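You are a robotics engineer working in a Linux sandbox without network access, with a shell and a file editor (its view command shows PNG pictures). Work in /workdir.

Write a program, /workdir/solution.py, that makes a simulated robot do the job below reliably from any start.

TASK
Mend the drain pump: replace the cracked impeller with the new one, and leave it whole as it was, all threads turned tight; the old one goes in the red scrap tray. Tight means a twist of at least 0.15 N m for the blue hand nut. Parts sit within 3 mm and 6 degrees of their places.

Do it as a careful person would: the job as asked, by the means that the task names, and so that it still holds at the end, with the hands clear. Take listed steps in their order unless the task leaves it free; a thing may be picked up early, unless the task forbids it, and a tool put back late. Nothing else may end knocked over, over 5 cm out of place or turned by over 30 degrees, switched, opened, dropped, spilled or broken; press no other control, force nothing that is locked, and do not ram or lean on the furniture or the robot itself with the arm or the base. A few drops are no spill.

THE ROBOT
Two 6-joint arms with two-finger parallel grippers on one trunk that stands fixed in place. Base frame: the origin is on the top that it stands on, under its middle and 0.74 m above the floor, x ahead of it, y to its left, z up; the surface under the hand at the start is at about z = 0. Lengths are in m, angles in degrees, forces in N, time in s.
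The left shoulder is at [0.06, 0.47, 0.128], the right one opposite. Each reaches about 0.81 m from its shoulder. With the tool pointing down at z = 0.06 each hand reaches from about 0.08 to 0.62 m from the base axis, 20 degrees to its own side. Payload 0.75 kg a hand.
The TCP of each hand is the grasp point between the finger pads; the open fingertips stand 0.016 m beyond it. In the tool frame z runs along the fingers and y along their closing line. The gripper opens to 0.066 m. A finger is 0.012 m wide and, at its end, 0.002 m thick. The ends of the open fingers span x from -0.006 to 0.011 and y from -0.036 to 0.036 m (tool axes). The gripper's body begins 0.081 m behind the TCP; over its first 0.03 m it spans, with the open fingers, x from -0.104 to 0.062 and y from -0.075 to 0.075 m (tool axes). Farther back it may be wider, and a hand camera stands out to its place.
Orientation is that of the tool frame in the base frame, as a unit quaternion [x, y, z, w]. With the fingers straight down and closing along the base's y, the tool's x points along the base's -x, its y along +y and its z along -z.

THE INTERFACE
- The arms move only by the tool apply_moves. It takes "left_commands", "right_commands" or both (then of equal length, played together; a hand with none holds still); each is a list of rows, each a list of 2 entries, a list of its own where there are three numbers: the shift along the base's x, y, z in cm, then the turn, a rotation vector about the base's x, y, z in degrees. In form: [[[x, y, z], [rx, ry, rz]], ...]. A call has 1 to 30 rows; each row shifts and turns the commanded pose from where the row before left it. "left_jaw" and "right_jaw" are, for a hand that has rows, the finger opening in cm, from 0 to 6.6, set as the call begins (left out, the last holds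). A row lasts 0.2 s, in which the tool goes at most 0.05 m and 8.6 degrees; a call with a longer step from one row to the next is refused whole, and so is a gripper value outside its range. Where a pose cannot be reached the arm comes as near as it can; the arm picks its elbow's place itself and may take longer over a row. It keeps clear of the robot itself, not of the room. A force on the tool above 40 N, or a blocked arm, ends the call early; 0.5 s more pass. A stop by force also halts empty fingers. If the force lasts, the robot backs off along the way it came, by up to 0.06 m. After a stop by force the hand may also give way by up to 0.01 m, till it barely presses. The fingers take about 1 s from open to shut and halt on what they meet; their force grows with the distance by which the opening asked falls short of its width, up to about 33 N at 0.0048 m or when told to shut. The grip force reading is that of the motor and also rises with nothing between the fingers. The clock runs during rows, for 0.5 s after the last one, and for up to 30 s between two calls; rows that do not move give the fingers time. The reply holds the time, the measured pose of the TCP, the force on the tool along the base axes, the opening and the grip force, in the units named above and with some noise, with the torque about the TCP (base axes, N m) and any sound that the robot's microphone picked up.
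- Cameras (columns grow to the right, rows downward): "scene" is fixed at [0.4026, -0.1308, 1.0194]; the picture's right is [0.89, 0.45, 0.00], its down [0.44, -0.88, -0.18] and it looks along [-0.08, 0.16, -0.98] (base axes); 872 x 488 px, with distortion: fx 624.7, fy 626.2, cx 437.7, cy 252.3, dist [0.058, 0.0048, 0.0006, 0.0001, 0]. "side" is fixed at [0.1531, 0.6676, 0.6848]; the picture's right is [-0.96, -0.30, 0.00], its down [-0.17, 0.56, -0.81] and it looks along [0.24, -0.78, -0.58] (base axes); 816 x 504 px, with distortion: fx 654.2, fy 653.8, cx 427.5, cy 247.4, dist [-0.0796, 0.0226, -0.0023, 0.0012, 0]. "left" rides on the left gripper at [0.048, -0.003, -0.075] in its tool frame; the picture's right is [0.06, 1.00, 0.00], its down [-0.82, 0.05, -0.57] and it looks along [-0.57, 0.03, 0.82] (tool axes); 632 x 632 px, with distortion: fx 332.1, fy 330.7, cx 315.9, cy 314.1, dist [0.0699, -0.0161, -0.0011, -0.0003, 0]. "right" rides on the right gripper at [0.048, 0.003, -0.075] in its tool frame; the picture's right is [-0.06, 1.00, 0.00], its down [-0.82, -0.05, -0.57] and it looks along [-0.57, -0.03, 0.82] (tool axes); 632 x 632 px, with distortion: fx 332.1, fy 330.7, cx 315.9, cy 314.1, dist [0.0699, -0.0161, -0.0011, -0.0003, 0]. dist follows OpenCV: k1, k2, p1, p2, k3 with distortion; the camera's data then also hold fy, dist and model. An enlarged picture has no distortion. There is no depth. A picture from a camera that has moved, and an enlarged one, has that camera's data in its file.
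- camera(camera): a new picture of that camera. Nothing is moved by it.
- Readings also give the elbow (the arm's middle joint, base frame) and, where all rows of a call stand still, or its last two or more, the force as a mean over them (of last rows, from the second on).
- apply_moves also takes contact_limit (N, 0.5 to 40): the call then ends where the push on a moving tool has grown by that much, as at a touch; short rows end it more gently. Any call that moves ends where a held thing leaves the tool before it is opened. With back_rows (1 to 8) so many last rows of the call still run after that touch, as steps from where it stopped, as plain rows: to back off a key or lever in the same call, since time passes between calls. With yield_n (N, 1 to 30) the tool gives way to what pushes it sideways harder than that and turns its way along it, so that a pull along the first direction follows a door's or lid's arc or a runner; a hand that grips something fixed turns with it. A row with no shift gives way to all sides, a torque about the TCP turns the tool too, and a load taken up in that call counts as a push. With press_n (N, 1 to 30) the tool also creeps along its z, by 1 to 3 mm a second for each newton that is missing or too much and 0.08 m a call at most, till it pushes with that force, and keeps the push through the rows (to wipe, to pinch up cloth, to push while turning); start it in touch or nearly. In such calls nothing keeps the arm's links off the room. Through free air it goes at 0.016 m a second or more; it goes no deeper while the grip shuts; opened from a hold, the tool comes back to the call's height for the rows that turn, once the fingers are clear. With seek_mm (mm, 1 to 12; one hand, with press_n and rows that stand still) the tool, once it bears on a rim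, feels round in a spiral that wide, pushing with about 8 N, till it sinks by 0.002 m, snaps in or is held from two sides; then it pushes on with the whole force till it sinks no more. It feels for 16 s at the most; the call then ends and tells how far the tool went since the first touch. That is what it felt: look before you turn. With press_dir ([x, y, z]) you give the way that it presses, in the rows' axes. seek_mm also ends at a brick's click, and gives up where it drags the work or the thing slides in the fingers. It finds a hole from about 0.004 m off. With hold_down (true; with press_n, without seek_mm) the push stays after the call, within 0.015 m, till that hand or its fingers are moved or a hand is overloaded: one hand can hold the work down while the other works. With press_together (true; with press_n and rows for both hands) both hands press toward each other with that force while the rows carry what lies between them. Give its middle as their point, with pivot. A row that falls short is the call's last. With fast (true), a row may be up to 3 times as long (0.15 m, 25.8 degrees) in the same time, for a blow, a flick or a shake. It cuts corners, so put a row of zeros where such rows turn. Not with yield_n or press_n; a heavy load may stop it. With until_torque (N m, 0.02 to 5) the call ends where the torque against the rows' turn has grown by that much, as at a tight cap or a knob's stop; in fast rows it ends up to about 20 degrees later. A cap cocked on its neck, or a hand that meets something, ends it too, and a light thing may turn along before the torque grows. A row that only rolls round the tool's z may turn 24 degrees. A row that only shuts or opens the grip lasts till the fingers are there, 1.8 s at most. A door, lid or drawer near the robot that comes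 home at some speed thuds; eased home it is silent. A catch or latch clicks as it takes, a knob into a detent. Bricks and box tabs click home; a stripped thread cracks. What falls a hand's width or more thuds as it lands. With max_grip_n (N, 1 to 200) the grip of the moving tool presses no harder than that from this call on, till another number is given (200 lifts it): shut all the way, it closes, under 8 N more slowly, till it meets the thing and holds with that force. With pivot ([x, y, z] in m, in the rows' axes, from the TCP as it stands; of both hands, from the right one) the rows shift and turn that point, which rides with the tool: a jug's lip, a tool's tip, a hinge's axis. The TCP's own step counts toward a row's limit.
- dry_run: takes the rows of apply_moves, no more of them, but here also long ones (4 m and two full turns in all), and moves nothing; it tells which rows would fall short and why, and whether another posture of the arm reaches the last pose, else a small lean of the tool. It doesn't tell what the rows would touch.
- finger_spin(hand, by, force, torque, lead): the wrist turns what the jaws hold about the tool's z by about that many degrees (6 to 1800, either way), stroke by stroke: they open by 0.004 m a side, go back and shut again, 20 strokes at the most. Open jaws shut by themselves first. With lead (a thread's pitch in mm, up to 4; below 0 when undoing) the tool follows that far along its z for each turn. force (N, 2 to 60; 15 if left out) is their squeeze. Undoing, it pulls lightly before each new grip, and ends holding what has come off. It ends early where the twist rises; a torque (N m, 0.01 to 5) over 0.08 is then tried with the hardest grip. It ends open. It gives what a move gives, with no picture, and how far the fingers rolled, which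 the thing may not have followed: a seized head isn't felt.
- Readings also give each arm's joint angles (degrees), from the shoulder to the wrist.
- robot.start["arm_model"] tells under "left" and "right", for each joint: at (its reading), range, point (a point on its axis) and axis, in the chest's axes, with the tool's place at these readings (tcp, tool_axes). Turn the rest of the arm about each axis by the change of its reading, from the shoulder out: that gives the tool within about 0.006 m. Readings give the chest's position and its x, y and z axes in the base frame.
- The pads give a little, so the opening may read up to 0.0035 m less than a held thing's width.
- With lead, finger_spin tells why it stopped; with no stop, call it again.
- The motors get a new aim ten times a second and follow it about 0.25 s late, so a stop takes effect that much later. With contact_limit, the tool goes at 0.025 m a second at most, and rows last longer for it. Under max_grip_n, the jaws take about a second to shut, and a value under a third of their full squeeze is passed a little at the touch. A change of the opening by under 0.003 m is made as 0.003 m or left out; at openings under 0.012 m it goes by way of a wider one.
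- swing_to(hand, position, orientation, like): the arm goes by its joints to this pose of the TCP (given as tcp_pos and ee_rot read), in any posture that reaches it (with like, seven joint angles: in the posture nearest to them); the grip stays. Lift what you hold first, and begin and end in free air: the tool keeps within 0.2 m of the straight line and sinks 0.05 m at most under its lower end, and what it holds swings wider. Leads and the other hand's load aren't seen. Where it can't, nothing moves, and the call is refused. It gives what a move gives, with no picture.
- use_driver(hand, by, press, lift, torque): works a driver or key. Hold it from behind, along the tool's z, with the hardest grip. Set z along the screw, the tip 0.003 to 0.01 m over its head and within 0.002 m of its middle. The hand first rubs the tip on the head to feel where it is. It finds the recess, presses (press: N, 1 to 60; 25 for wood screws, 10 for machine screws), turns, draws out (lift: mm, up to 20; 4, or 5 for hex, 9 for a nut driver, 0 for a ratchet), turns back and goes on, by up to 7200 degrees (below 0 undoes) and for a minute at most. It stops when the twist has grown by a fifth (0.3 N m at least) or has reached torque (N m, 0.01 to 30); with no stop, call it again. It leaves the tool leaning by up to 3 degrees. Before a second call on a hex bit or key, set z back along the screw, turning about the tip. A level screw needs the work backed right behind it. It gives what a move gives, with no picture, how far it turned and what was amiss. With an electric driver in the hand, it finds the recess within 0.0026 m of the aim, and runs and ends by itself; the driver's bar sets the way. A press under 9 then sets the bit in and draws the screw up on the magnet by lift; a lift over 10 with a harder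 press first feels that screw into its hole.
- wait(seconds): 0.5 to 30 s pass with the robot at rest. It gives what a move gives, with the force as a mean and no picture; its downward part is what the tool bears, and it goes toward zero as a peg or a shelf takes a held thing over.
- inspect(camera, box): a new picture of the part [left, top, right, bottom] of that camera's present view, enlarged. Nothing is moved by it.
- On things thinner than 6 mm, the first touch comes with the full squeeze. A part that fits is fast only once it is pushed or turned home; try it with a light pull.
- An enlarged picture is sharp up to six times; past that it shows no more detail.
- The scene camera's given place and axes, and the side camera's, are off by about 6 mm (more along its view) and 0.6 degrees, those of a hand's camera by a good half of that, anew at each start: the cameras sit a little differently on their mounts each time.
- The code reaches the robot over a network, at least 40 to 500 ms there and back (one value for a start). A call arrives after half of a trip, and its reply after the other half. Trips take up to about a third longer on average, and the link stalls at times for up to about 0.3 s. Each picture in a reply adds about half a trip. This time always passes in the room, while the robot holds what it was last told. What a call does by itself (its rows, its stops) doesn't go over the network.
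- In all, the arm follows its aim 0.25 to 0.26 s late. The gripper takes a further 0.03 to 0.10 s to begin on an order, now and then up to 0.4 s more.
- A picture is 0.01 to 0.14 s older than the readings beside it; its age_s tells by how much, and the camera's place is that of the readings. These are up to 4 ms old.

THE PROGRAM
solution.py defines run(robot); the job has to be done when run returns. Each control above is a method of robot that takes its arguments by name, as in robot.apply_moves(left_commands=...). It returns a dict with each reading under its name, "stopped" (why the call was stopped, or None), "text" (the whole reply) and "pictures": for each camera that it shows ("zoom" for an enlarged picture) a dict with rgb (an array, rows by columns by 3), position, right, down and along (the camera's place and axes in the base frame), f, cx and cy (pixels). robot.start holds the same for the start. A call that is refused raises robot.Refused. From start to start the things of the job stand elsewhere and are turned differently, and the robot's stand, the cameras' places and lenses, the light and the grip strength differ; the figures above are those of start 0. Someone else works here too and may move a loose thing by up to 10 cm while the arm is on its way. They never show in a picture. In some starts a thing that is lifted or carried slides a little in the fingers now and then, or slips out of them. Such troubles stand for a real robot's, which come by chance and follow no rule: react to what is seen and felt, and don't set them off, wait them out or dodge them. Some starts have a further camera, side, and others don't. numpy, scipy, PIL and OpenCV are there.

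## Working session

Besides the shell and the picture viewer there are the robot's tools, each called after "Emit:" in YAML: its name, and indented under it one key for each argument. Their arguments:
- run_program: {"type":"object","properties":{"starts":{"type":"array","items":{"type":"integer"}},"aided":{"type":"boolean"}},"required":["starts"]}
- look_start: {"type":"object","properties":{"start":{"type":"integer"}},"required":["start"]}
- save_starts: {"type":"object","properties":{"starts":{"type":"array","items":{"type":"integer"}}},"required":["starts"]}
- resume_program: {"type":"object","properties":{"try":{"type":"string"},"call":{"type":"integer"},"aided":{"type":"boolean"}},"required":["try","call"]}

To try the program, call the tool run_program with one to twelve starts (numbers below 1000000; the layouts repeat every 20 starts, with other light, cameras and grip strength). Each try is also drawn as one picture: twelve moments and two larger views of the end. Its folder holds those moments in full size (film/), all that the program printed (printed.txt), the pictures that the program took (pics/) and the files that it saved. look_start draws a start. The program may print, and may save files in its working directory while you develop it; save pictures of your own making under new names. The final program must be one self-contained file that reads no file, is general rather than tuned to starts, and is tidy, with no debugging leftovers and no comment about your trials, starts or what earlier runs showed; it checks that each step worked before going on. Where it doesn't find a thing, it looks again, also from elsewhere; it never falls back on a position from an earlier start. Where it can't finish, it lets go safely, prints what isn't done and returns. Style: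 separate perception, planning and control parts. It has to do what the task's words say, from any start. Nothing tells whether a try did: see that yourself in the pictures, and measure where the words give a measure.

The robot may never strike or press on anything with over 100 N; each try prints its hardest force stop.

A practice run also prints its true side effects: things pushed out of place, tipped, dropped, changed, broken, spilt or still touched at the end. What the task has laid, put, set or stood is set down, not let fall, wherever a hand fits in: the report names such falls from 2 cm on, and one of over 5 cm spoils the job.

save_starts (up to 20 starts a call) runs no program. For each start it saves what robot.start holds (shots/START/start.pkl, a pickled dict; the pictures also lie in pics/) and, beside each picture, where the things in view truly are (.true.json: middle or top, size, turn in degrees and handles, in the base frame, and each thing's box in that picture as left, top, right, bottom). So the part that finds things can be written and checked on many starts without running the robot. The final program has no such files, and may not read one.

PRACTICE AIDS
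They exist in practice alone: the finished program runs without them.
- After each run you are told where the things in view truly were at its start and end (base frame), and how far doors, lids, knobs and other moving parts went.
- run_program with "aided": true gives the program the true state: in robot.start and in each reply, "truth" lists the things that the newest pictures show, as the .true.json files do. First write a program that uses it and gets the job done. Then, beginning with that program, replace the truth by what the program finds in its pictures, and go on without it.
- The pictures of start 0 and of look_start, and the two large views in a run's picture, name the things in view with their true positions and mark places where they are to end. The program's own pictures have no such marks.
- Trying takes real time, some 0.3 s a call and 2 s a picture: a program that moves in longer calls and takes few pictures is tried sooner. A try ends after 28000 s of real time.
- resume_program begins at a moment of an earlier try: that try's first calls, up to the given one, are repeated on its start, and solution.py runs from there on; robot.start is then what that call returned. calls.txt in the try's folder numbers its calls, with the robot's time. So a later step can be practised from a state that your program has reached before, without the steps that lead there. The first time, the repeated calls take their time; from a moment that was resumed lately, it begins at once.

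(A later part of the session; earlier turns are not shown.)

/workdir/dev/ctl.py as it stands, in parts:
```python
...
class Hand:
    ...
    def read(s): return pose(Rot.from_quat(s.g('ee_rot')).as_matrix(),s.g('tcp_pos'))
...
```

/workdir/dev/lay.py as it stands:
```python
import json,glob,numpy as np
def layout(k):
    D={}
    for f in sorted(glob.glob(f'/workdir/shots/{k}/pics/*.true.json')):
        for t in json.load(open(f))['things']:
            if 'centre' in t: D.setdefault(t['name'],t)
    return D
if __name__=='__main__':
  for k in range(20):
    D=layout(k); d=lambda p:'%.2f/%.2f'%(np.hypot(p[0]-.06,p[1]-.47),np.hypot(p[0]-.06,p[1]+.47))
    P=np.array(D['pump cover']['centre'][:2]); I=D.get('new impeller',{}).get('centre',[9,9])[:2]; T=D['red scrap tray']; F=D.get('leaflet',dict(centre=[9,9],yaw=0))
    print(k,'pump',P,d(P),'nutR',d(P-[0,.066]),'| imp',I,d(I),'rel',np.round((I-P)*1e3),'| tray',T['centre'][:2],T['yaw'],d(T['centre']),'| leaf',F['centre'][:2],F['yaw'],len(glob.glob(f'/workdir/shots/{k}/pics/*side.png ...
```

```bash
cd /workdir; cat src/30_perception.py src/32_finding.py
```

```text
# ======================================================================================
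# Perception: fitting shapes to the edges in a picture
# ======================================================================================

BEIGE = (0.09, -0.22, 5.0)  # the table's usual tints


class View:
    """An undistorted picture, with the pose of its camera and the bodies (`screens`) known to stand in it."""

    def __init__(self, picture):
        self.rgb = np.asarray(picture["rgb"], np.float32)
        self.size = np.array(self.rgb.shape[1::-1])
        self.focal = np.array([picture["f"], picture.get("fy", picture["f"])], float)
        self.centre = np.array([picture["cx"], picture["cy"]]) - 0.5
        self.camera = from_axes([picture["right"], picture["down"], picture["along"]],
                                1000 * np.array(picture["position"]))
        self.tones = cv2.GaussianBlur(24 * np.sqrt(self.rgb + 8), (0, 0), 0.8)
        self.screens, self.gate = [], np.ones(self.rgb.shape[:2], np.float32)

    @cached_property
    def tints(self):
        """How much redder, bluer and lighter than the table each pixel is, as logarithms."""
        logs = np.log(cv2.GaussianBlur(self.rgb, (0, 0), 1) + 4)
        tints = np.dstack([logs[..., 0] - logs[..., 1], logs[..., 2] - logs[..., 1], logs.mean(2)])
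        table = tints[(np.abs(tints - BEIGE) < (0.22, 0.2, 1.2)).all(2) & (tints[..., 1] < tints[..., 0] - 0.15)]
        return np.moveaxis(tints - np.median(np.vstack([table[::7], BEIGE]), 0), 2, 0)

    def mask(self, colour):
        return colour(*self.tints).astype(np.float32)

    def only(self, colour):
        """The same view, in which only those edges count that touch this colour."""
        view = copy(self)
        view.gate = cv2.dilate(self.mask(colour), np.ones((7, 7)))
        view.tints = self.tints
        return view

    def behind(self, *bodies):
        """The same view, with further bodies standing in it."""
        view = copy(self)
        view.screens = [*self.screens, *bodies]
        return view

    def pixels(self, points):
        local = transform(inverse(self.camera), points)
        return local[:, :2] / np.maximum(local[:, 2:], 0.1) * self.focal + self.centre

    def project(self, edges):
        """Where edge samples lie in the picture, and the normals across them."""
        pixels = self.pixels(edges[:, :3])
        along = unit(self.pixels(edges[:, :3] + 0.1 * edges[:, 3:]) - pixels)
        return pixels, np.c_[-along[:, 1], along[:, 0]]

    def contains(self, pixels, border=3):
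        return ((pixels > border) & (pixels < self.size - 1 - border)).all(-1)

    def nearest_edges(self, pixels, normals, reach):
        """For each pixel the offset along its normal to the likeliest edge, and that edge's weight."""
        offsets = np.arange(-reach - 2, reach + 2.1, 0.5)
        profiles = 0
        for aside in (-1.5, 1.5, 0):
            middles = pixels + aside * np.c_[normals[:, 1], -normals[:, 0]]
            spots = (middles[:, None] + offsets[:, None] * normals[:, None]).astype(np.float32)
            profiles += cv2.remap(self.tones, spots, None, cv2.INTER_CUBIC, borderMode=cv2.BORDER_REPLICATE) / 3
        slopes = np.linalg.norm(profiles[:, 2:] - profiles[:, :-2], axis=2)
        before, here, after, offsets = slopes[:, :-2], slopes[:, 1:-1], slopes[:, 2:], offsets[2:-2]
        allowed = cv2.remap(self.gate, spots, None, cv2.INTER_NEAREST)[:, 2:-2]
        peaks = allowed * (here > before) * (here >= after) * (here > 3)
        scores = peaks * np.sqrt(np.minimum(here, 40)) * np.exp(-0.5 * (offsets / (0.6 * reach)) ** 2)
        best = np.arange(len(pixels)), scores.argmax(1)
        refinement = 0.25 * (before - after)[best] / np.minimum((before - 2 * here + after)[best], -1e-6)
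        found = scores[best] > 0
        return found * (offsets[best[1]] + refinement), found * np.minimum(here[best] / 15, 1)

    def edge_directions(self):
        """At half size: the doubled angle of each pixel's gradient, as a vector that fades where it is faint."""
        small = cv2.resize(self.tones, None, fx=0.5, fy=0.5, interpolation=cv2.INTER_AREA)
        small = cv2.GaussianBlur(small, (0, 0), 1.2)
        across, down = cv2.Sobel(small, -1, 1, 0) / 8, cv2.Sobel(small, -1, 0, 1) / 8
        xx, xy, yy = (across * across).sum(2), (across * down).sum(2), (down * down).sum(2)
        return np.stack([xx - yy, 2 * xy]) / (xx + yy + 30) * cv2.resize(self.gate, xx.shape[::-1])


@dataclass
class Match:
    """A fitted pose, with the share of the shape's visible edge samples that lie on edges of the picture."""
    pose: np.ndarray
    quality: float
    samples: int

    @property
    def support(self):
        """How much of the picture speaks for the match; this compares matches that show different edges."""
        return (self.quality - 0.45) * self.samples


def best(*matches):
    return max(matches, key=lambda match: match.quality)


def visible_edges(view, bodies, pose):
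    """The edge samples of `bodies` (shapes and their poses within `pose`) that nothing hides."""
    eye = view.camera[:3, 3]
    edges = np.vstack([moved_edges(place, shape.outline(transform(inverse(pose @ place), eye)))
                       for shape, place in bodies])
    points = transform(pose, edges[:, :3])
    seen = ((points - eye) @ view.camera[:3, 2] > 20) & view.contains(view.pixels(points))
    screens = [(shape, pose @ place, -0.1) for shape, place in bodies] + [(*body, 0.6) for body in view.screens]
    for shape, place, growth in screens:
        into_shape = inverse(place)
        seen[seen] = ~shape.hides(transform(into_shape, eye), transform(into_shape, points[seen]), growth)
    return edges[seen]


def fit(view, bodies, guess, spread, reaches=(12, 8, 5, 3, 2, 2)):
    """Slides the bodies' edges onto those in the picture.

    `spread` tells how far the guess may be off: three shifts and three turns, along the base's axes.
    """
    pose, stiffness = guess, np.diag(1 / np.square(spread, dtype=float))
    for reach in reaches:
        edges = visible_edges(view, bodies, pose)
        if len(edges) < 20:
            return Match(guess, 0.0, 0)
        pixels, normals = view.project(moved_edges(pose, edges))
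        offsets, weights = view.nearest_edges(pixels, normals, reach)
        targets = pixels + offsets[:, None] * normals
        for _ in range(4):
            points = transform(pose, edges[:, :3])
            pixels, depths = view.pixels(points), transform(inverse(view.camera), points)[:, 2:]
            misses = ((targets - pixels) * normals).sum(1)
            by_shift = np.c_[normals * view.focal, ((view.centre - pixels) * normals).sum(1)] / depths
            by_shift = by_shift @ view.camera[:3, :3].T
            slopes = np.c_[by_shift, np.radians(np.cross(points - pose[:3, 3], by_shift))]
            trust = weights / (1 + (misses / (0.2 * reach)) ** 2) ** 2
            step = np.linalg.solve(slopes.T @ (trust[:, None] * slopes) + stiffness,
                                   slopes.T @ (trust * misses) - stiffness @ np.hstack(step_between(guess, pose)))
            pose = stepped(pose, step[:3], step[3:])
    return Match(pose, float(np.mean(weights * (np.abs(misses) < 1.2))), len(edges))


def polish(view, bodies, match, spread):
    """Fits anew from poses round a match while that improves it, since a fit may catch on neighbouring edges."""
    ray = unit(match.pose[:3, 3] - view.camera[:3, 3])
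    nudges = [(ray * depth, np.zeros(3)) for depth in (-5, -2.5, 2.5, 5)]
    nudges += [(np.zeros(3), axis * angle) for axis, limit in zip(np.eye(3), spread[3:])
               for angle in (-6, -2.5, 2.5, 6) if abs(angle) <= 1.5 * limit]
    for _ in range(4):
        if not 0.2 < match.quality < 0.88:
            break
        better = best(*[fit(view, bodies, stepped(match.pose, *nudge), spread, reaches=(8, 5, 3, 2, 2))
                        for nudge in nudges])
        if better.quality < match.quality + 0.015:
            break
        match = better
    return match


def search(view, bodies, guesses, spread, reach=30, keep=3):
    """Fits from guesses that may lie up to `reach` pixels aside, and returns the best match."""
    span = reach // 2
    directions = np.pad(view.edge_directions(), ((0, 0), (span, span), (span, span)))
    windows = np.lib.stride_tricks.sliding_window_view(directions, (2 * span + 1, 2 * span + 1), (1, 2))
    starts = []
    for guess in guesses:
        edges = moved_edges(guess, visible_edges(view, bodies, guess))
        edges = edges[::1 + len(edges) // 300]
        if len(edges) < 20:
            continue
        pixels, normals = view.project(edges)
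        columns, rows = np.round(pixels / 2).astype(int).T
        doubled = np.array([normals[:, 0] ** 2 - normals[:, 1] ** 2, 2 * normals.prod(1)], np.float32)
        scores = np.einsum("an,anij->ij", doubled, windows[:, rows, columns]) / len(edges)
        aside = 2 * (np.array(np.unravel_index(scores.argmax(), scores.shape))[::-1] - span)
        depth = transform(inverse(view.camera), edges[:, :3])[:, 2].mean()
        starts.append((scores.max(), shift(*view.camera[:3, :2] @ (aside / view.focal * depth)) @ guess))
    starts.sort(key=lambda start: -start[0])
    matches = [fit(view, bodies, start, spread) for _, start in starts[:keep]]
    return polish(view, bodies, best(Match(guesses[0], 0.0, 0), *matches), spread)


def alone(shape):
    return [(shape, np.eye(4))]
# ======================================================================================
# Perception: finding things by their colour
# ======================================================================================

GRID_STEP = 2.0
GRID = np.moveaxis(np.mgrid[-60:760:GRID_STEP, -600:600:GRID_STEP, 0:1][..., 0], 0, -1)  # points on the table


def is_table(red, blue, light):
    return (np.abs(blue - red) < 0.15) & (np.abs(red) < 0.1) & (light > -0.7)


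def is_blue(red, blue, light):
    return (blue - red > 0.5) & (blue > 0.25) & (light > -1.3)


def is_green(red, blue, light):
    return (red < -0.25) & (blue < 0.15) & (light > -1.5)


def is_red(red, blue, light):
    return (red > 0.25) & (blue > 0) & (light > -1.8)


def is_brown(red, blue, light):
    return (red > 0.07) & (blue < 0.03) & (light > -2)


def is_grey(red, blue, light):
    return (blue - red > 0.15) & (blue - red < 0.5) & (light > -0.5)


def is_white(red, blue, light):
    return (blue - red > 0.12) & (blue - red < 0.5) & (light > -0.05)


def from_above(view, colour, height=0.0):
    """Where a colour shows on a level plane, as a map on the GRID."""
    pixels = view.pixels((GRID + (0, 0, height)).reshape(-1, 3)).reshape(*GRID.shape[:2], 2)
    return cv2.remap(view.mask(colour), pixels.astype(np.float32), None, cv2.INTER_LINEAR)


def mean_within(plan, radius, inner=0.0):
    """The mean of a map over a disc, or over a ring, round each of its cells."""
    offsets = GRID_STEP * np.arange(-int(radius / GRID_STEP), int(radius / GRID_STEP) + 1)
    distances = np.hypot(*np.meshgrid(offsets, offsets))
    kernel = ((distances <= radius) & (distances >= inner)).astype(np.float32)
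    return cv2.filter2D(plan, -1, kernel / kernel.sum(), borderType=cv2.BORDER_CONSTANT)


def patches(view, colour, radius, height, count=6):
    """The places of round patches of a colour on a level plane, the clearest first."""
    plan = from_above(view, colour, height)
    scores, places = mean_within(plan, radius) - mean_within(plan, radius + 14, radius + 4), []
    while len(places) < count and scores.max() > 0.25:
        place = GRID[np.unravel_index(scores.argmax(), scores.shape)]
        places.append(shift(*place))
        scores[np.linalg.norm(GRID - place, axis=2) < 1.5 * radius] = 0
    return places


def find_pump(view):
    """The closed pump's pose, from a grey patch as large as its cover, or None."""
    for place in patches(view, is_grey, 38, 108, count=4):
        guesses = [place @ turn(z=angle) for angle in range(0, 360, 10)]
        match = search(view, CLOSED_PUMP, guesses, (10, 10, 3, 0.3, 0.3, 6), reach=12, keep=5)
        if match.quality > 0.66:
            return levelled(match.pose)
    return None


def find_tray(view):
    """The tray's pose, from the largest red patch, or None."""
    plan = (from_above(view, is_red, 28) > 0.5).astype(np.uint8)
    outlines = cv2.findContours(plan, cv2.RETR_EXTERNAL, cv2.CHAIN_APPROX_SIMPLE)[0]
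    outline = max(outlines, key=cv2.contourArea, default=None)
    if outline is None or cv2.contourArea(outline) * GRID_STEP ** 2 < 8000:
        return None
    (column, row), (width, height), angle = cv2.minAreaRect(outline)
    return shift(*GRID[round(row), round(column)]) @ turn(z=90 * (width > height) - angle)


def find_leaflet(view):
    """The leaflet as a body, from the nearest long line at which the table gives way to paper, or None."""
    paper, table = from_above(view, is_white) > 0.5, from_above(view, is_table) > 0.5
    front = paper & ~np.roll(paper, 2, 0) & np.roll(table, 6, 0) & (GRID[..., 0] > 300)
    lines = cv2.HoughLinesP(front.astype(np.uint8), 1, np.pi / 360, 60, minLineLength=100, maxLineGap=30)
    if lines is None:
        return None
    ends = [GRID[[line[1], line[3]], [line[0], line[2]]] for line in lines.reshape(-1, 4)]
    start, end = min(ends, key=lambda pair: pair[:, 0].mean() - 0.3 * np.ptp(pair[:, 1]))
    angle = wrap(np.degrees(np.arctan2(*(end - start)[1::-1])) + 90, 180)
    return easel(np.linalg.norm(end - start) + 50), shift(*(start + end) / 2) @ turn(z=angle)
```

```bash
cd /workdir; cat src/34_parts.py src/20_shapes.py; cat dev/harness.py dev/build.py
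```

```text
# ======================================================================================
# Perception: the parts, and what is known of the bench
# ======================================================================================

CLEAR, FAIR = 0.75, 0.55  # qualities of a match: one that needs no second search, and one that is still believed


@dataclass(eq=False)
class Part:
    name: str
    shape: Shape
    colour: Callable
    radius: float        # of the patch that it makes, seen from above
    grip_height: float   # of the TCP over its underside
    grip_width: float
    seat: np.ndarray     # its place in the pump's frame
    mouth: float         # the height in the pump at which it begins to slide onto its place
    period: float        # the turn after which it looks the same; 0 if it is round
    tilts: tuple         # at which it can lie on the table
    thread: float = 0.0  # how far over its seat its thread takes hold
    fitted: bool = True  # whether it is in the pump
    seated: bool = True  # whether it sits there as it should
    pose: np.ndarray = None

    @property
    def opening(self):
        return self.grip_width + 16

    @property
    def middle(self):
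        return np.array([0, 0, self.shape.corners[:, 2].max() / 2])

    def spun(self, pose, spacing):
        """The pose, turned about the part's axis in all the ways that look different."""
        return [pose @ turn(z=angle) for angle in np.arange(0, max(self.period, 1), spacing)]

    def nearest(self, pose, other):
        """Of all poses that look the same as this one, the nearest to the other."""
        spin = heading(inverse(other) @ pose)
        return pose @ turn(z=(wrap(spin, self.period) if self.period else 0) - spin)

    def lying(self, place, angle):
        """The poses in which the part can lie at a place, tilted by an angle."""
        poses = []
        for pose in self.spun(turn(y=angle) @ shift(*-self.middle), 15 if angle == 0 else 30):
            pose = shift(z=-transform(pose, self.shape.corners)[:, 2].min()) @ pose
            poses += [place @ turn(z=way) @ pose for way in range(0, 360, 20 if angle % 180 else 360)]
        return poses

    def take_pose(self, match):
        """Takes its pose from a match, if that can be believed."""
        if match.quality < FAIR or match.samples < 40:
            return False
        pose = levelled(match.pose) if tilt(match.pose) < 6 else match.pose
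        self.pose = pose if self.pose is None else self.nearest(pose, self.pose)
        return True

    def lose(self):
        self.pose, self.fitted, self.seated = None, False, False


class Bench:
    """Where the pump, its parts and the other things stand."""

    def __init__(self):
        self.nuts = [Part("hand nut", NUT, is_blue, 13.5, 23.5, 27, seat, 118.3, 0, (0, 90, 180), thread=7)
                     for seat in NUT_SEATS]
        self.cover = Part("cover", COVER, is_grey, 38, 55, 27, COVER_SEAT, 118.3, 180, (0,))
        self.sieve = Part("sieve", SIEVE, is_green, 35, 26, 33, SIEVE_SEAT, 94, 0, (0, 127, 180))
        self.old_impeller = Part("cracked impeller", IMPELLER, is_brown, 26, 27, 15, IMPELLER_SEAT, 98.3, 60, (0, 135))
        self.new_impeller = replace(self.old_impeller, name="new impeller", colour=is_white, fitted=False, seated=False)
        self.parts = [*self.nuts, self.cover, self.sieve, self.old_impeller, self.new_impeller]
        self.pump = self.tray = self.leaflet = self.bare = None

    def place_pump(self, pose):
        self.pump = pose
        for part in self.parts:
            if part.fitted:
                part.pose = pose @ part.seat

    def pump_bodies(self, but=None):
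        """The pump with the parts that are in it, in its own frame."""
        return alone(PUMP) + [(part.shape, inverse(self.pump) @ part.pose)
                              for part in self.parts if part.fitted and part is not but]

    def bodies(self, but=None):
        bodies = [TRUNK, self.leaflet, (PUMP, self.pump), (TRAY, self.tray)]
        bodies += [(part.shape, part.pose) for part in self.parts if part is not but]
        return [body for body in bodies if body is not None and body[1] is not None]

    def clearance(self, points, but=None):
        """The least distance from the points to the table or to anything on it."""
        return min(points[:, 2].min(), *[shape.distance(transform(inverse(pose), points))
                                         for shape, pose in self.bodies(but)])


def calibrate_eye(view, opening):
    """The camera's true pose on the tool, from where the fingers show; None if they don't show clearly."""
    guesses = [shift(*view.camera[:3, 2] * depth) @ view.tool for depth in (-8, -4, 0, 4, 8)]
    background = view.only(lambda red, blue, light: light > -1)
    background.screens = []
    match = search(background, alone(finger_edges(opening)), guesses, (5, 5, 5, 0.6, 0.6, 0.6), reach=40, keep=5)
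    return inverse(match.pose) @ view.camera if match.quality > 0.93 else None


def match_pump(view, bodies, pump):
    """The pump's match in a hand's view: near where it is expected, or else wherever the arm's errors allow."""
    match = search(view, bodies, [pump], (6, 6, 6, 2, 2, 3), reach=24)
    if match.quality > CLEAR:
        return match
    guesses = [shift(z=rise) @ about(view.tool[:3, 3], turn(x, y, z)) @ pump
               for rise, x, y, z in product((-5, 5), (-3, 0, 3), (-3, 0, 3), (-8, -4, 0, 4, 8))]
    spread = (12, 12, 10, 3, 3, 4)
    wide = search(view, bodies, guesses, spread, reach=110, keep=8)
    return best(match, wide, fit(view, bodies, wide.pose, spread))


def right_way_round(view, match):
    """Of a match for the closed pump and its half turn, the one that more of the picture speaks for."""
    other = fit(view, CLOSED_PUMP, match.pose @ turn(z=180), (6, 6, 6, 2, 2, 3), reaches=(3, 2, 2))
    return max(match, other, key=lambda match: match.support)


def match_part(view, part, reach):
    """The match for a loose part near its pose, in any heading."""
    bodies, spread = alone(part.shape), (10, 10, 4, 1, 1, 6)
    guesses = [shift(z=rise) @ part.pose for rise in (0, -4, 4)]
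    match = search(view, bodies, guesses, spread, reach)
    if match.quality > CLEAR:
        return match
    guesses = [shift(z=rise) @ pose for pose in part.spun(part.pose, 7.5) for rise in (-8, -3, 3, 8)]
    return best(match, search(view, bodies, guesses, spread, reach, keep=6))


def match_stray(view, part, places):
    """The match for a part that lies in any way near one of the places."""
    matches = [search(view, alone(part.shape), part.lying(shift(z=rise) @ place, angle), (10, 10, 6, 3, 3, 10), reach=40)
               for place, angle, rise in product(places, part.tilts, (-5, 5))]
    return max([Match(np.eye(4), 0.0, 0), *matches], key=lambda match: match.support)


def match_fallen_back(view, part, pump):
    """The match for a part that has come to rest at or over its place in the pump, perhaps askew."""
    seat, leans = pump @ part.seat, [(0, 0), (12, 0), (-12, 0), (0, 12), (0, -12)]
    guesses = [shift(z=rise) @ pose @ turn(*lean) for pose in part.spun(seat, 15)
               for rise, lean in product(np.arange(0, part.mouth - seat[2, 3] + 6, 6), leans)]
    return search(view, alone(part.shape), guesses, (8, 8, 6, 8, 8, 8), reach=50, keep=10)


def match_fitted(view, part):
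    """The match for a part in the pump, which may have stuck on its way down."""
    guesses = [shift(z=rise) @ part.pose for rise in (0, 3, 6, -3)]
    return search(view, alone(part.shape), guesses, (1, 1, 4, 2, 2, 3), reach=6, keep=4)


def match_held(view, part, held):
    """The match, in the tool's frame, for a part that may have slid or swivelled between the fingers."""
    into_tool, view = inverse(view.tool), copy(view)
    view.camera, view.screens = into_tool @ view.camera, [(shape, into_tool @ pose) for shape, pose in view.screens]

    def among(depths, swivels, reach):
        guesses = [shift(z=depth) @ about((0, 0, 8), turn(y=swivel)) @ centred(held)
                   for depth, swivel in product(depths, swivels)]
        return search(view, alone(part.shape), guesses, (3, 0.6, 3, 0.8, 3, 4), reach, keep=5)

    match = among((0, -2, 2), (0, -5, 5), reach=24)
    return match if match.quality > 0.65 else best(match, among(range(-8, 17, 3), range(-30, 31, 6), reach=40))


def centred(held):
    """A pose in the tool's frame as the flat fingers force it: the part's axis midway between them."""
    axis = held[:3, 2]
    return placed(turn(*np.degrees(np.cross(axis, unit(axis * (1, 0, 1))))) @ held, held[:3, 3] * (1, 0, 1))


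def stray_places(view, bench, part):
    """Patches of a part's colour that no other thing on the bench accounts for."""
    eye, places = view.camera[:3, 3], patches(view, part.colour, part.radius, part.middle[2])
    others = [(shape, inverse(pose)) for shape, pose in bench.bodies(but=part)]
    return [place for place in places if not any(
        shape.hides(transform(into_shape, eye), transform(into_shape @ place, part.middle[None]), 4)[0]
        for shape, into_shape in others)]
# ======================================================================================
# Shapes of the pump, its parts and the gripper
# ======================================================================================

NO_EDGES = np.zeros((0, 6))  # an edge sample is a point followed by the edge's direction there


def ring(radius, z, x=0.0, y=0.0):
    angles = np.linspace(0, 2 * np.pi, int(16 + 3 * radius), endpoint=False)
    cos, sin, zero = np.cos(angles), np.sin(angles), 0 * angles
    return np.c_[x + radius * cos, y + radius * sin, z + zero, -sin, cos, zero]


def line(start, end, spacing=2.5):
    start, run = np.array(start, float), np.subtract(end, start)
    count = max(2, int(np.linalg.norm(run) / spacing))
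    shares = (np.arange(count)[:, None] + 0.5) / count
    return np.c_[start + shares * run, np.tile(unit(run), (count, 1))]


def moved_edges(pose, edges):
    return np.c_[transform(pose, edges[:, :3]), edges[:, 3:] @ pose[:3, :3].T]


class Cylinder:
    """An upright cylinder or tube; `shows` names those of its edges that show in pictures."""

    def __init__(self, radius, bottom, top, x=0.0, y=0.0, bore=0.0, shows="top bottom side"):
        self.radius, self.bottom, self.top, self.bore = radius, bottom, top, bore
        self.middle, self.shows = np.array([x, y], float), shows.split()
        self.rings = {"top": ring(radius, top, x, y), "bottom": ring(radius, bottom, x, y),
                      "bore": ring(bore, top, x, y)}
        self.edges = np.vstack([NO_EDGES] + [self.rings.get(name, NO_EDGES) for name in self.shows])
        self.corners = np.vstack([self.rings["top"], self.rings["bottom"]])[::3, :3]

    def silhouette(self, eye):
        """The edges that depend on where the eye is."""
        offset = eye[:2] - self.middle
        distance, edges = np.linalg.norm(offset), [NO_EDGES]
        if "outline" in self.shows:
            facing = (self.rings["top"][:, :2] - self.middle) @ offset > self.radius ** 2
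            edges += [self.rings["bottom"][facing], self.rings["top"][~facing]]
        if "side" in self.shows and distance > 1.1 * self.radius:
            angles = np.arctan2(offset[1], offset[0]) + np.array([-1, 1]) * np.arccos(self.radius / distance)
            feet = self.middle + self.radius * np.c_[np.cos(angles), np.sin(angles)]
            edges += [line((*foot, self.bottom), (*foot, self.top)) for foot in feet]
        return np.vstack(edges)

    def distance(self, points):
        aside = np.linalg.norm(points[:, :2] - self.middle, axis=1) - self.radius
        return np.maximum(aside, np.maximum(points[:, 2] - self.top, self.bottom - points[:, 2]))

    def covers(self, points):
        radius = np.linalg.norm(points[:, :2] - self.middle, axis=1)
        in_wall = (radius < self.radius - 0.3) & ((radius > self.bore + 0.3) | (self.bore == 0))
        return in_wall & (points[:, 2] > self.bottom - 0.1) & (points[:, 2] < self.top + 0.1)

    def hides(self, eye, points, growth):
        rays, offset = points - eye + 1e-9, eye[:2] - self.middle
        square, mixed = (rays[:, :2] ** 2).sum(1), rays[:, :2] @ offset

        def crossings(radius):
            root = np.sqrt(np.maximum(mixed ** 2 - square * (offset @ offset - radius ** 2), 0))
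            return (-mixed - root) / square, (-mixed + root) / square

        levels = (np.array([[self.bottom - growth], [self.top + growth]]) - eye[2]) / rays[:, 2]
        enter, leave = crossings(self.radius + growth)
        enter, leave = np.maximum(enter, levels.min(0)).clip(0), np.minimum(leave, levels.max(0)).clip(None, 1)
        if not self.bore:
            return enter < leave
        into_bore, out_of_bore = crossings(self.bore - growth)
        return (enter < leave) & ((into_bore > enter) | (out_of_bore < leave))


class Hull:
    """A convex solid, given by its corners."""

    def __init__(self, corners, edges=NO_EDGES):
        self.corners, self.edges = np.array(corners, float), edges
        self.faces = np.unique(ConvexHull(self.corners).equations.round(6), axis=0)

    def silhouette(self, eye):
        return NO_EDGES

    def distance(self, points):
        return (points @ self.faces[:, :3].T + self.faces[:, 3]).max(1)

    def covers(self, points):
        slack = np.where(np.abs(self.faces[:, 2]) > 0.9, 0.1, -0.3)
        return (points @ self.faces[:, :3].T + self.faces[:, 3] < slack).all(1)

    def hides(self, eye, points, growth):
        rates = (points - eye) @ self.faces[:, :3].T + 1e-9
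        shares = (growth - self.faces[:, :3] @ eye - self.faces[:, 3]) / rates
        return np.where(rates < 0, shares, 0).max(1) < np.where(rates > 0, shares, 1).min(1).clip(None, 1)


def box(xs, ys, zs, shows="top bottom", angle=0.0):
    corners = [(xs[0], ys[0]), (xs[1], ys[0]), (xs[1], ys[1]), (xs[0], ys[1])]
    levels = [{"bottom": zs[0], "top": zs[1]}[name] for name in shows.split()]
    edges = [line((*corners[k - 1], z), (*corners[k], z)) for k in range(4) for z in levels]
    pose = turn(z=angle)
    return Hull(transform(pose, np.array(list(product(xs, ys, zs)), float)),
                moved_edges(pose, np.vstack([NO_EDGES] + edges)))


class Shape:
    """A rigid body made of solids, with further edges (`marks`) on its surface."""

    def __init__(self, *solids, marks=NO_EDGES):
        self.solids = solids
        edges = np.vstack([NO_EDGES] + [solid.edges for solid in solids])
        for solid in solids:
            edges = edges[~solid.covers(edges[:, :3])]
        self.edges = np.vstack([edges, marks])
        self.corners = np.vstack([marks[:, :3]] + [solid.corners for solid in solids])

    def outline(self, eye):
        return np.vstack([self.edges] + [solid.silhouette(eye) for solid in self.solids])

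    def distance(self, points):
        return min(solid.distance(points).min() for solid in self.solids)

    def hides(self, eye, points, growth):
        hidden = np.zeros(len(points), bool)
        for solid in self.solids:
            hidden |= solid.hides(eye, points, growth)
        return hidden


# The pump's frame lies on the table under the shaft, with the studs along y and the outlet along x.
# A part's frame lies in the middle of its underside.
STUD_Y = 66.0
SIDES = (1, -1)
PUMP = Shape(
    Cylinder(40, 88, 94, bore=36.5, shows="top bore side"),
    Cylinder(40, 72, 88, bore=31, shows="bottom bore side"),
    Cylinder(39, 72, 78, shows=""),
    Cylinder(3, 78, 97.1, shows="side"),
    Cylinder(1.85, 97.1, 98.3, shows="top"),
    box((-40, 40), (-50, 50), (0, 5.5)),
    box((-11.6, 11.6), (-72.2, 72.2), (0, 5)),
    box((-21, 24), (-41, 41), (5, 52), shows=""),
    box((39, 72), (-23, -6), (72, 90), shows=""),
    *[solid for side in SIDES for solid in (
        box((-12, 12), (38.5 * side, 79 * side), (86.1, 92.7)),
        Cylinder(3, 92.7, 117.1, y=STUD_Y * side, shows="side"),
        Cylinder(1.95, 117.1, 118.3, y=STUD_Y * side, shows="top"),
        Cylinder(4.5, 5, 8.8, y=62 * side, shows="top"),
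        Cylinder(11.5, 5, 46, x=-28, y=16 * side, shows="top"))])
COVER = Shape(
    Cylinder(40, 0, 6),
    box((-12, 12), (-79, 79), (0, 6)),
    Cylinder(24.3, 6, 36.3, shows="top side"),
    Cylinder(13.35, 36.3, 54.3, bore=10.85, shows="top bore side"),
    marks=np.vstack([ring(4.05, 6, y=STUD_Y * side) for side in SIDES]))
SIEVE = Shape(
    Cylinder(35.4, 0, 4.3, shows="outline"),
    Cylinder(16, 4.3, 26, shows=""),
    Cylinder(16.5, 26, 29.7, shows="top"))
IMPELLER = Shape(
    Cylinder(26.6, 0, 2.7, shows="outline"),
    Cylinder(7.5, 2.7, 26.5, shows="top side"),
    *[box((7, 25.8), (-1.33, 1.33), (2.7, 8.3), shows="top", angle=angle) for angle in range(30, 360, 60)])
NUT = Shape(
    Cylinder(7.5, 0, 10.6, shows="bottom side"),
    Cylinder(13.93, 10.6, 25.7, shows="top bottom side"),
    marks=ring(3.24, 26.2))
IMPELLER_SEAT, SIEVE_SEAT, COVER_SEAT = shift(z=78), shift(z=88), shift(z=94)
NUT_SEATS = [shift(y=STUD_Y * side, z=100) for side in SIDES]
CLOSED_PUMP = [(PUMP, np.eye(4)), (COVER, COVER_SEAT), *[(NUT, seat) for seat in NUT_SEATS]]
TRAY = Shape(*[wall for side in SIDES for wall in (
    box((65 * side, 70 * side), (-60, 60), (0, 35)), box((-70, 70), (55 * side, 60 * side), (0, 35)))])
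TRAY_FLOOR = 3.0
TRUNK = (Shape(Cylinder(60, 0, 60, shows=""), Cylinder(35, 60, 600, shows="")), shift(x=-30))
FULL_OPENING = 66.0


def easel(width):
    """The leaflet's stand, with its front edge along y."""
    profile = [(-8, 0), (200, 0), (200, 275), (85, 275)]
    return Shape(Hull([(x, side * width / 2, z) for x, z in profile for side in SIDES]))


def fingers(opening):
    """Both fingers in the tool's frame, as what hides a part of the hand camera's view."""
    blade = [(8.7, 0, 15.6), (8.7, 2, 15.6), (-1.1, 0, 15.6), (-1.1, 2, 15.6),
             (20, 5.5, -40), (20, 26, -40), (-28, 7.5, -58), (-28, 30, -58), (20, 7.5, -58)]
    root = [(x, y, z) for x, z in ((20, -40), (27, -46), (30, -54), (27, -64), (-20, -64), (-20, -50))
            for y in (7, 40)]
    return Shape(*[Hull([(x, side * (opening / 2 + y), z) for x, y, z in corners])
                   for side in SIDES for corners in (blade, root)])


def finger_edges(opening):
    """Those edges of the fingers that stand out against the table."""
    edges = [((8.7, -0.06, 15.6), (-1.1, -0.06, 15.6)), ((-1.1, -0.06, 15.6), (-16.3, 4.17, -25.7)),
             ((8.7, 1.92, 15.6), (15.9, 17.85, -20.7))]
    return Shape(marks=np.vstack([
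        line(*[(x, side * (opening / 2 + y), z) for x, y, z in ends], spacing=1)[1:-1]
        for side in SIDES for ends in edges]))


def gripper_points(opening):
    """Points on the underside of the gripper, in the tool's frame, for keeping it clear of things."""
    finger_rings = [(-8, 11, 11, -4), (-17, 17, 19, -22), (-28, 30, 40, -46)]
    on_fingers = [(x, side * (opening / 2 + y), z) for back, front, width, z in finger_rings
                  for side, x, y in product(SIDES, np.linspace(back, front, 5), np.linspace(0, width, 4))]
    on_camera = product((35, 50, 65), (-15, 0, 15), (-60,))
    on_body = product(np.linspace(-104, 62, 13), np.linspace(-75, 75, 12), (-81,))
    return np.array([*on_fingers, *on_camera, *on_body], float)


OPEN_GRIPPER = np.vstack([gripper_points(FULL_OPENING), fingers(FULL_OPENING).corners])
# ---------------- development harness (appended to the program by dev/build.py) ----------------
import pickle as _pk, io as _io, os as _os, time as _time, traceback as _tb, functools as _ft
np.set_printoptions(linewidth=220,suppress=True,precision=1)
class _Bot:
    def __init__(s,r): s.r=r; s.start=r.start; s.Refused=r.Refused; s.n=0; s.t=r.start.get('time',0); s.truth=None; s.last=r.start
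    def __getattr__(s,k):
        f=getattr(s.r,k)
        def g(**a):
            s.n+=1; r=f(**a); s.t=r.get('time',s.t); s.truth=r.get('truth',s.truth); s.last=r
            if r.get('stopped'): _p('STOP',r['stopped'])
            if 'sound' in r['text'].lower() or 'heard' in r['text'].lower(): _p('SOUND',[l for l in r['text'].splitlines() if 'sound' in l.lower() or 'heard' in l.lower()])
            return r
        return g
_B=None; _depth=[0]; _views=[0]
_log=open('log.txt','w',buffering=1); _print=print
def _p(*a): _print(f'{_B.n:4d} {_B.t:6.1f}'+'  '*_depth[0],*a,file=_log)
def print(*a,**k):
    _p('!!',*a); _print(_B.n,*[str(x)[:600 if 'File' in str(x) else 130] for x in a],**k)
    if 'Setback' in str(a[:1]) and _B.start.get('truth'): _truth()
def _sh(T): return 'None' if T is None else f'{np.round(T[:3,3],1)} r{np.round(turn_of(T),1)}'
def _hs(T): return f'{np.round(T[:3,3],1)} lean{np.round(np.degrees(T[:2,2]),1)} yaw{heading(T@DOWN):.0f}'
class _P(_pk.Pickler):
    def persistent_id(s,o):
        if o is _B: return '_B'
        if isinstance(o,(type,Shape)) or callable(o):
            for k,v in globals().items():
                if v is o and not k.startswith('_'): return k
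class _U(_pk.Unpickler):
    def persistent_load(s,k): return globals()[k]
def _dump(o,f):
    with open(f,'wb') as h: _P(h).dump(o)
def _wrap(owner,name,before=None,after=None,indent=False):
    f=getattr(owner,name) if owner else globals()[name]
    @_ft.wraps(f)
    def g(*a,**k):
        if before: before(*a,**k)
        _depth[0]+=indent
        try: r=f(*a,**k)
        finally: _depth[0]-=indent
        if after: after(r,*a,**k)
        return r
    if owner: setattr(owner,name,g)
    else: globals()[name]=g
def _searched(m,view,bodies,guesses,spread,reach=30,keep=3):
    names={id(v):k for k,v in globals().items() if isinstance(v,Shape)}
    d=step_between(guesses[0],m.pose); _p(f'search#{_views[0]}',names.get(id(bodies[0][0]),'?'),len(bodies),f'q={m.quality:.2f} n={m.samples} d',d[0],d[1],'at',m.pose[:3,3])
    _dump(dict(rgb=view.rgb.astype(np.uint8),focal=view.focal,centre=view.centre,camera=view.camera,tool=getattr(view,'tool',None),screens=view.screens,bodies=bodies,guesses=guesses,spread=spread,reach=reach,keep=keep,match=m),f's{_views[0]:03d}.pkl'); _views[0]+=1
_wrap(None,'search',after=_searched)
_wrap(None,'plan_transfer',after=lambda p,b,h,part,*a:_p('plan',p and (p.hand.side,_hs(part.pose@p.hold),'->',_hs(p.goal@p.hold))))
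_wrap(Hand,'correct',after=lambda r,h,*a:_p('corr',h.offset,turn_of(h.lean_error),round(turn_of(h.roll_error)[2],1),'at',_hs(h.pose),'held '+_sh(DOWN@h.held) if h.load else ''))
_wrap(Hand,'travel',after=lambda r,h,b,t,**k:_p('travel',h.side,_hs(t),'miss',step_between(t,h.pose)[0],'bias',h.bias))
_wrap(Hand,'settle',after=lambda r,h,t,**k:_p('settle miss',*step_between(t,h.pose)))
def _moved(r,h,t,**k):
    if k.get('learning')==0: _p('  step miss',step_between(t,h.pose)[0],'z',round(h.pose[2,3],1),'F',h.reading('contact_force'))
_wrap(Hand,'move',after=_moved)
_wrap(Hand,'roll',after=lambda r,h,a,**k:_p('roll',round(a),_hs(h.pose),'F',h.reading('contact_force'),'T',h.reading('wrist_torque').tolist(),'w',round(h.opening,1)))
for _c,_n,_f in [(c,n,f) for c in (Job,Surveyor) for n,f in vars(c).items()]+[(Hand,'let_go',Hand.let_go)]:
    if callable(_f) and not _n.startswith('_') and _n not in('steps','attempt','wind_back','plan','take_bearings','check_load','spot','sight','follow_thread','stand_clear','overviews','nearest_hand','correct_by_pump','look_at_scene','find'):
        _wrap(_c,_n,before=lambda j,*a,_n=_n,**k:_p('>',_n,*[x.name if isinstance(x,Part) else f'{x.side} w={x.opening:.1f}' for x in a if isinstance(x,(Part,Hand))]),indent=True)
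def _truth(only=''):
    r=_B.inspect(camera='scene',box=[0,0,800,480])
    _p('TRUTH',[(t['name'][-8:],[round(1e3*x) for x in t['centre']],t['yaw'],t['tilt']) for t in r.get('truth',[]) if 'centre' in t and only in t['name'] and 'leaf' not in t['name']])
_run=run
def run(robot):
    global _B
    _B=_Bot(robot)
    if RESUME:
        job,_B.n=_U(open(f'/workdir/runs/{RESUME[0]}/job{RESUME[1]}.pkl','rb')).load(); first=RESUME[1]
        before=[h.read_pose for h in job.hands]; job.eyes.link.reply=_B.wait(seconds=0.5)
        for h,was in zip(job.hands,before):
            if np.abs(h.read_pose-was)[:3,3].max()>(8 if h.resting else 3): return print('RESUME DIVERGED',h.side,_sh(was),_sh(h.read_pose))
    else: job,first=Job(_B),0
    try:
        if 'experiment' in globals(): return experiment(job)
        for i,(_,step,arguments) in enumerate(job.steps()):
            if i<first: continue
            _dump((job,_B.n),f'job{i}.pkl'); _p(f'=== step {i}')
            if i>=UNTIL: break
            if not job.attempt(step,*arguments): print('FAILED at step',i); break
        else: print('DONE')
    except Exception: print(''.join(l for l in _tb.format_exc().splitlines(True) if 'File' in l and ', in g' not in l)[-500:],_tb.format_exc()[-200:])
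"""build.py final | build.py dev [run step] [until=N] [exp=file]"""
import sys,glob
src='\n\n'.join(open(f).read() for f in sorted(glob.glob('/workdir/src/*.py')))
if sys.argv[1]=='dev':
    kw=dict(a.split('=') for a in sys.argv[2:] if '=' in a); pos=[a for a in sys.argv[2:] if '=' not in a]
    src+=f"\n\nRESUME={(pos[0],int(pos[1])) if pos else None}\nUNTIL={kw.get('until',99)}\n"+open('/workdir/dev/harness.py').read()
    if 'exp' in kw: src+=open(kw['exp']).read()
    if pos: print([l for l in open(f'/workdir/runs/{pos[0]}/log.txt') if f'=== step {pos[1]}\n' in l])
open('/workdir/solution.py','w').write(src); compile(src,'s','exec')
```

```bash
cd /workdir; cat > dev/ed.py <<'E'
def _f(f):
    f=f if f.endswith('.py') else f+'.py'
    return '/workdir/src/'+f if '/' not in f else f
def sub(f,a,b):
    f=_f(f)
    s=open(f).read(); assert s.count(a)==1,(f,s.count(a),a); open(f,'w').write(s.replace(a,b))
def between(f,a,b,new):
    """replace from the start of a up to (not including) b"""
    f=_f(f)
    s=open(f).read(); assert s.count(a)==1,(f,s.count(a),a); i=s.index(a); j=s.index(b,i+len(a)) if b else len(s); open(f,'w').write(s[:i]+new+s[j:])
E
PYTHONPATH=/workdir/dev python3 /tmp/e1.py && python3 dev/build.py dev && echo ok; cat dev/t52.py; cat dev/lib.py; python3 dev/lay.py; ls runs | tail -30
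```

```text
ok
import sys; sys.path.insert(0,'/workdir/dev')
from lib import *
import lib
def job(run,i): return lib._U(open(f'/workdir/runs/{run}/job{i}.pkl','rb')).load()[0]
if __name__=='__main__':
    import __main__
    for i in (2,3,4):
        j=job('027_start54',i); b=j.bench
        print(i,sh(b.leaflet[1]),np.ptp(b.leaflet[0].corners[:,1]),[sh(s) for s in free_spots(b,[j.hands[0].arm],b.cover,0)][:3])
    ims=[cv2.cvtColor((job('027_start54',i).bench.bare*255).astype(np.uint8)[::-1,::-1],8) for i in (2,3,4)]
    cv2.imwrite('/workdir/v/m.png',np.hstack(ims))
"""dev helpers: loads the program's parts into this namespace"""
import glob,pickle,sys,os
for _f in sorted(glob.glob('/workdir/src/*.py')): exec(compile(open(_f).read(),_f,'exec'))
np.set_printoptions(linewidth=200,suppress=True,precision=2)
from mont import mont
def sh(T): return f'{np.round(T[:3,3],1)} r{np.round(turn_of(T),1)}'
def overlay(view,bodies,pose,blockers=(),im=None,k=2):
    if im is None: im=cv2.resize(view.rgb[...,::-1].astype(np.uint8),None,fx=k,fy=k,interpolation=cv2.INTER_CUBIC)
    e=moved_edges(pose,visible_edges(view.behind(*blockers),bodies,pose)); e=e[view.contains(view.pixels(e[:,:3]))]
    if len(e)==0: return im
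    u,n=view.project(e); off,w=view.nearest_edges(u,n,2)
    for p,o,ww in zip(u,off,w):
        cv2.circle(im,tuple(np.round(((p+.5)*k-.5)*16).astype(int)),int(11*k),(0,255,0) if ww>0.5 and abs(o)<0.8 else (0,255,255) if ww>0 and abs(o)<0.8 else (0,0,255),-1,cv2.LINE_AA,4)
    return im
def mm(T): T=T.copy(); T[:3,3]*=1e3; return T
def dims(items,model,p,free,reaches=(6,4,3,2,2)):
    """items: (view,pose,spread,blockers); coordinate-free joint fit of dimensions and poses"""
    p=dict(p); poses=[i[1] for i in items]; nf=len(free)
    for reach in reaches:
      for it in range(2):
        B=model(p); Bk=[model({**p,k:p[k]+0.05}) for k in free]; N=nf+6*len(items); H=np.zeros((N,N)); g=np.zeros(N); R=[]
        for i,(v,T0,sp,bl) in enumerate(items):
            T=poses[i]; e=moved_edges(T,visible_edges(v,B,T)); e=e[v.contains(v.pixels(e[:,:3]))]; u,n=v.project(e); r,w=v.nearest_edges(u,n,reach); R.append(r[w>.5])
            d=transform(inverse(v.camera),e[:,:3])[:,2:]; G=np.c_[n*v.focal,((v.centre-u)*n).sum(1)]/d@v.camera[:3,:3].T
            Jm=np.zeros((len(r),N)); Jm[:,nf+6*i:nf+6*i+6]=np.c_[G,np.radians(np.cross(e[:,:3]-T[:3,3],G))]
            from scipy.spatial import cKDTree
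            for k in range(nf):
                f=moved_edges(T,visible_edges(v,Bk[k],T)); dd,j=cKDTree(f*[1,1,1,5,5,5]).query(e*[1,1,1,5,5,5]); dv=f[j,:3]-e[:,:3]
                Jm[:,k]=np.where(dd<0.3,(dv*G).sum(1)/0.05,0)
            W=w/(1+(r/(0.25*reach))**2)**2; H+=Jm.T@(W[:,None]*Jm); g+=Jm.T@(W*r)
            s=slice(nf+6*i,nf+6*i+6); K=np.diag(1/np.square(sp,dtype=float)); H[s,s]+=K; g[s]-=K@np.hstack(step_between(T0,T))
        H[:nf,:nf]+=np.eye(nf); x=np.linalg.solve(H,g)
        for k in range(nf): p[free[k]]+=x[k]
        poses=[stepped(T,x[nf+6*i:nf+6*i+3],x[nf+6*i+3:nf+6*i+6]) for i,T in enumerate(poses)]
    sd=np.sqrt(np.diag(np.linalg.inv(H))); print('med',np.median(np.abs(np.hstack(R))).round(2),' '.join(f'{k}={p[k]:.2f}({s:.2f})' for k,s in zip(free,sd)))
    return p,poses
def rest(k): return pickle.load(open(glob.glob(f'/workdir/runs/01[45]_start{k}/rest.pkl')[0],'rb'))
def bgr(v): return np.clip(v.rgb[...,::-1],0,255).astype(np.uint8).copy()
def wide(ims,out,cols,w):
    t=[cv2.resize(i,(w,int(w*ims[0].shape[0]/ims[0].shape[1])),interpolation=cv2.INTER_AREA) for i in ims]
    for k,i in enumerate(t): cv2.putText(i,str(k),(4,16),0,0.5,(0,255,255),1)
    while len(t)%cols: t.append(0*t[0])
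    cv2.imwrite(out,np.vstack([np.hstack(t[i:i+cols]) for i in range(0,len(t),cols)]))
class _U(pickle.Unpickler):
    def persistent_load(s,k): return globals().get(k)
def load(run,n):
    D=_U(open(f'/workdir/runs/{run}/s{n:03d}.pkl','rb')).load(); c=D['camera']
    v=View(dict(rgb=D['rgb'],f=D['focal'][0],fy=D['focal'][1],cx=D['centre'][0]+.5,cy=D['centre'][1]+.5,right=c[:3,0],down=c[:3,1],along=c[:3,2],position=c[:3,3]/1e3))
    v.tool=D['tool']; v.screens=D['screens']; return v,D
def name(D): return [k for k,v in globals().items() if v is D['bodies'][0][0]][0]
0 pump [0.33 0.05] 0.50/0.59 nutR 0.56/0.53 | imp [0.47, -0.011] 0.63/0.62 rel [140. -61.] | tray [0.441, -0.142] -90.0 0.72/0.50 | leaf [9, 9] 0 1
1 pump [0.33 0.05] 0.50/0.59 nutR 0.56/0.53 | imp [0.227, -0.075] 0.57/0.43 rel [-103. -125.] | tray [0.417, -0.151] 41.0 0.72/0.48 | leaf [9, 9] 0 1
2 pump [0.28 0.05] 0.47/0.56 nutR 0.53/0.50 | imp [0.097, -0.111] 0.58/0.36 rel [-183. -161.] | tray [0.28, -0.29] -90.0 0.79/0.28 | leaf [0.66, 0.094] -88.0 1
3 pump [0.28 0.1 ] 0.43/0.61 nutR 0.49/0.55 | imp [0.179, 0.103] 0.39/0.59 rel [-101.    3.] | tray [0.232, -0.122] 74.0 0.62/0.39 | leaf [0.611, 0.158] -102.0 1
4 pump [0.33 0.05] 0.50/0.59 nutR 0.56/0.53 | imp [0.406, -0.033] 0.61/0.56 rel [ 76. -83.] | tray [0.261, -0.156] 116.0 0.66/0.37 | leaf [0.604, 0.085] -87.0 1
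5 pump [0.28 0.1 ] 0.43/0.61 nutR 0.49/0.55 | imp [0.169, -0.043] 0.52/0.44 rel [-111. -143.] | tray [0.28, -0.24] -90.0 0.74/0.32 | leaf [0.571, 0.014] -95.0 1
6 pump [0.33 0.  ] 0.54/0.54 nutR 0.60/0.49 | imp [0.237, -0.052] 0.55/0.45 rel [-93. -52.] | tray [0.439, -0.184] -97.0 0.76/0.47 | leaf [0.677, 0.112] -88.0 1
7 pump [0.28 0.1 ] 0.43/0.61 nutR 0.49/0.55 | imp [0.409, 0.072] 0.53/0.64 rel [129. -28.] | tray [0.28, -0.24] -90.0 0.74/0.32 | leaf [0.596, 0.177] -95.0 1
8 pump [0.23 0.1 ] 0.41/0.59 nutR 0.47/0.53 | imp [0.1, 0.106] 0.37/0.58 rel [-130.    6.] | tray [0.23, -0.24] -90.0 0.73/0.29 | leaf [0.48, 0.2] -104.0 1
9 pump [0.28 0.1 ] 0.43/0.61 nutR 0.49/0.55 | imp [0.292, -0.039] 0.56/0.49 rel [  12. -139.] | tray [0.28, -0.24] -90.0 0.74/0.32 | leaf [0.607, 0.159] -101.0 1
10 pump [0.28 0.1 ] 0.43/0.61 nutR 0.49/0.55 | imp [0.391, 0.104] 0.49/0.66 rel [111.   4.] | tray [0.28, -0.24] -90.0 0.74/0.32 | leaf [0.605, -0.023] -97.0 1
11 pump [0.28 0.1 ] 0.43/0.61 nutR 0.49/0.55 | imp [0.155, 0.133] 0.35/0.61 rel [-125.   33.] | tray [0.28, -0.24] -90.0 0.74/0.32 | leaf [0.62, -0.031] -79.0 1
12 pump [0.28 0.1 ] 0.43/0.61 nutR 0.49/0.55 | imp [0.127, 0.081] 0.39/0.56 rel [-153.  -19.] | tray [0.28, -0.24] -90.0 0.74/0.32 | leaf [0.526, 0.021] -108.0 1
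13 pump [0.28 0.1 ] 0.43/0.61 nutR 0.49/0.55 | imp [0.322, -0.026] 0.56/0.52 rel [  42. -126.] | tray [0.28, -0.24] -90.0 0.74/0.32 | leaf [0.565, -0.02] -85.0 1
14 pump [0.18 0.1 ] 0.39/0.58 nutR 0.45/0.52 | imp [0.152, -0.047] 0.53/0.43 rel [ -28. -147.] | tray [0.18, -0.24] -90.0 0.72/0.26 | leaf [0.512, 0.081] -78.0 1
15 pump [0.33 0.05] 0.50/0.59 nutR 0.56/0.53 | imp [0.322, -0.166] 0.69/0.40 rel [  -8. -216.] | tray [0.33, -0.29] -90.0 0.81/0.32 | leaf [0.617, 0.112] -110.0 1
16 pump [0.28 0.05] 0.47/0.56 nutR 0.53/0.50 | imp [0.301, -0.085] 0.61/0.45 rel [  21. -135.] | tray [0.331, -0.247] 138.0 0.77/0.35 | leaf [0.57, 0.105] -86.0 1
17 pump [0.23 0.1 ] 0.41/0.59 nutR 0.47/0.53 | imp [0.305, -0.084] 0.61/0.46 rel [  75. -184.] | tray [0.23, -0.24] -90.0 0.73/0.29 | leaf [0.549, 0.016] -72.0 1
18 pump [0.33 0.1 ] 0.46/0.63 nutR 0.51/0.57 | imp [0.431, 0.03] 0.58/0.62 rel [101. -70.] | tray [0.33, -0.111] -6.0 0.64/0.45 | leaf [0.674, 0.188] -76.0 1
19 pump [0.28 0.1 ] 0.43/0.61 nutR 0.49/0.55 | imp [0.303, 0.23] 0.34/0.74 rel [ 23. 130.] | tray [0.28, -0.24] -90.0 0.74/0.32 | leaf [0.513, 0.214] -78.0 1
026_start20
026_start21
026_start22
026_start23
026_start26
026_start27
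026_start28
026_start31
026_start34
026_start35
026_start38
026_start39
027_start40
027_start41
027_start42
027_start44
027_start46
027_start47
027_start48
027_start50
027_start52
027_start54
027_start57
027_start58
028_start40
028_start46
028_start52
028_start57
029_start40
029_start57
```

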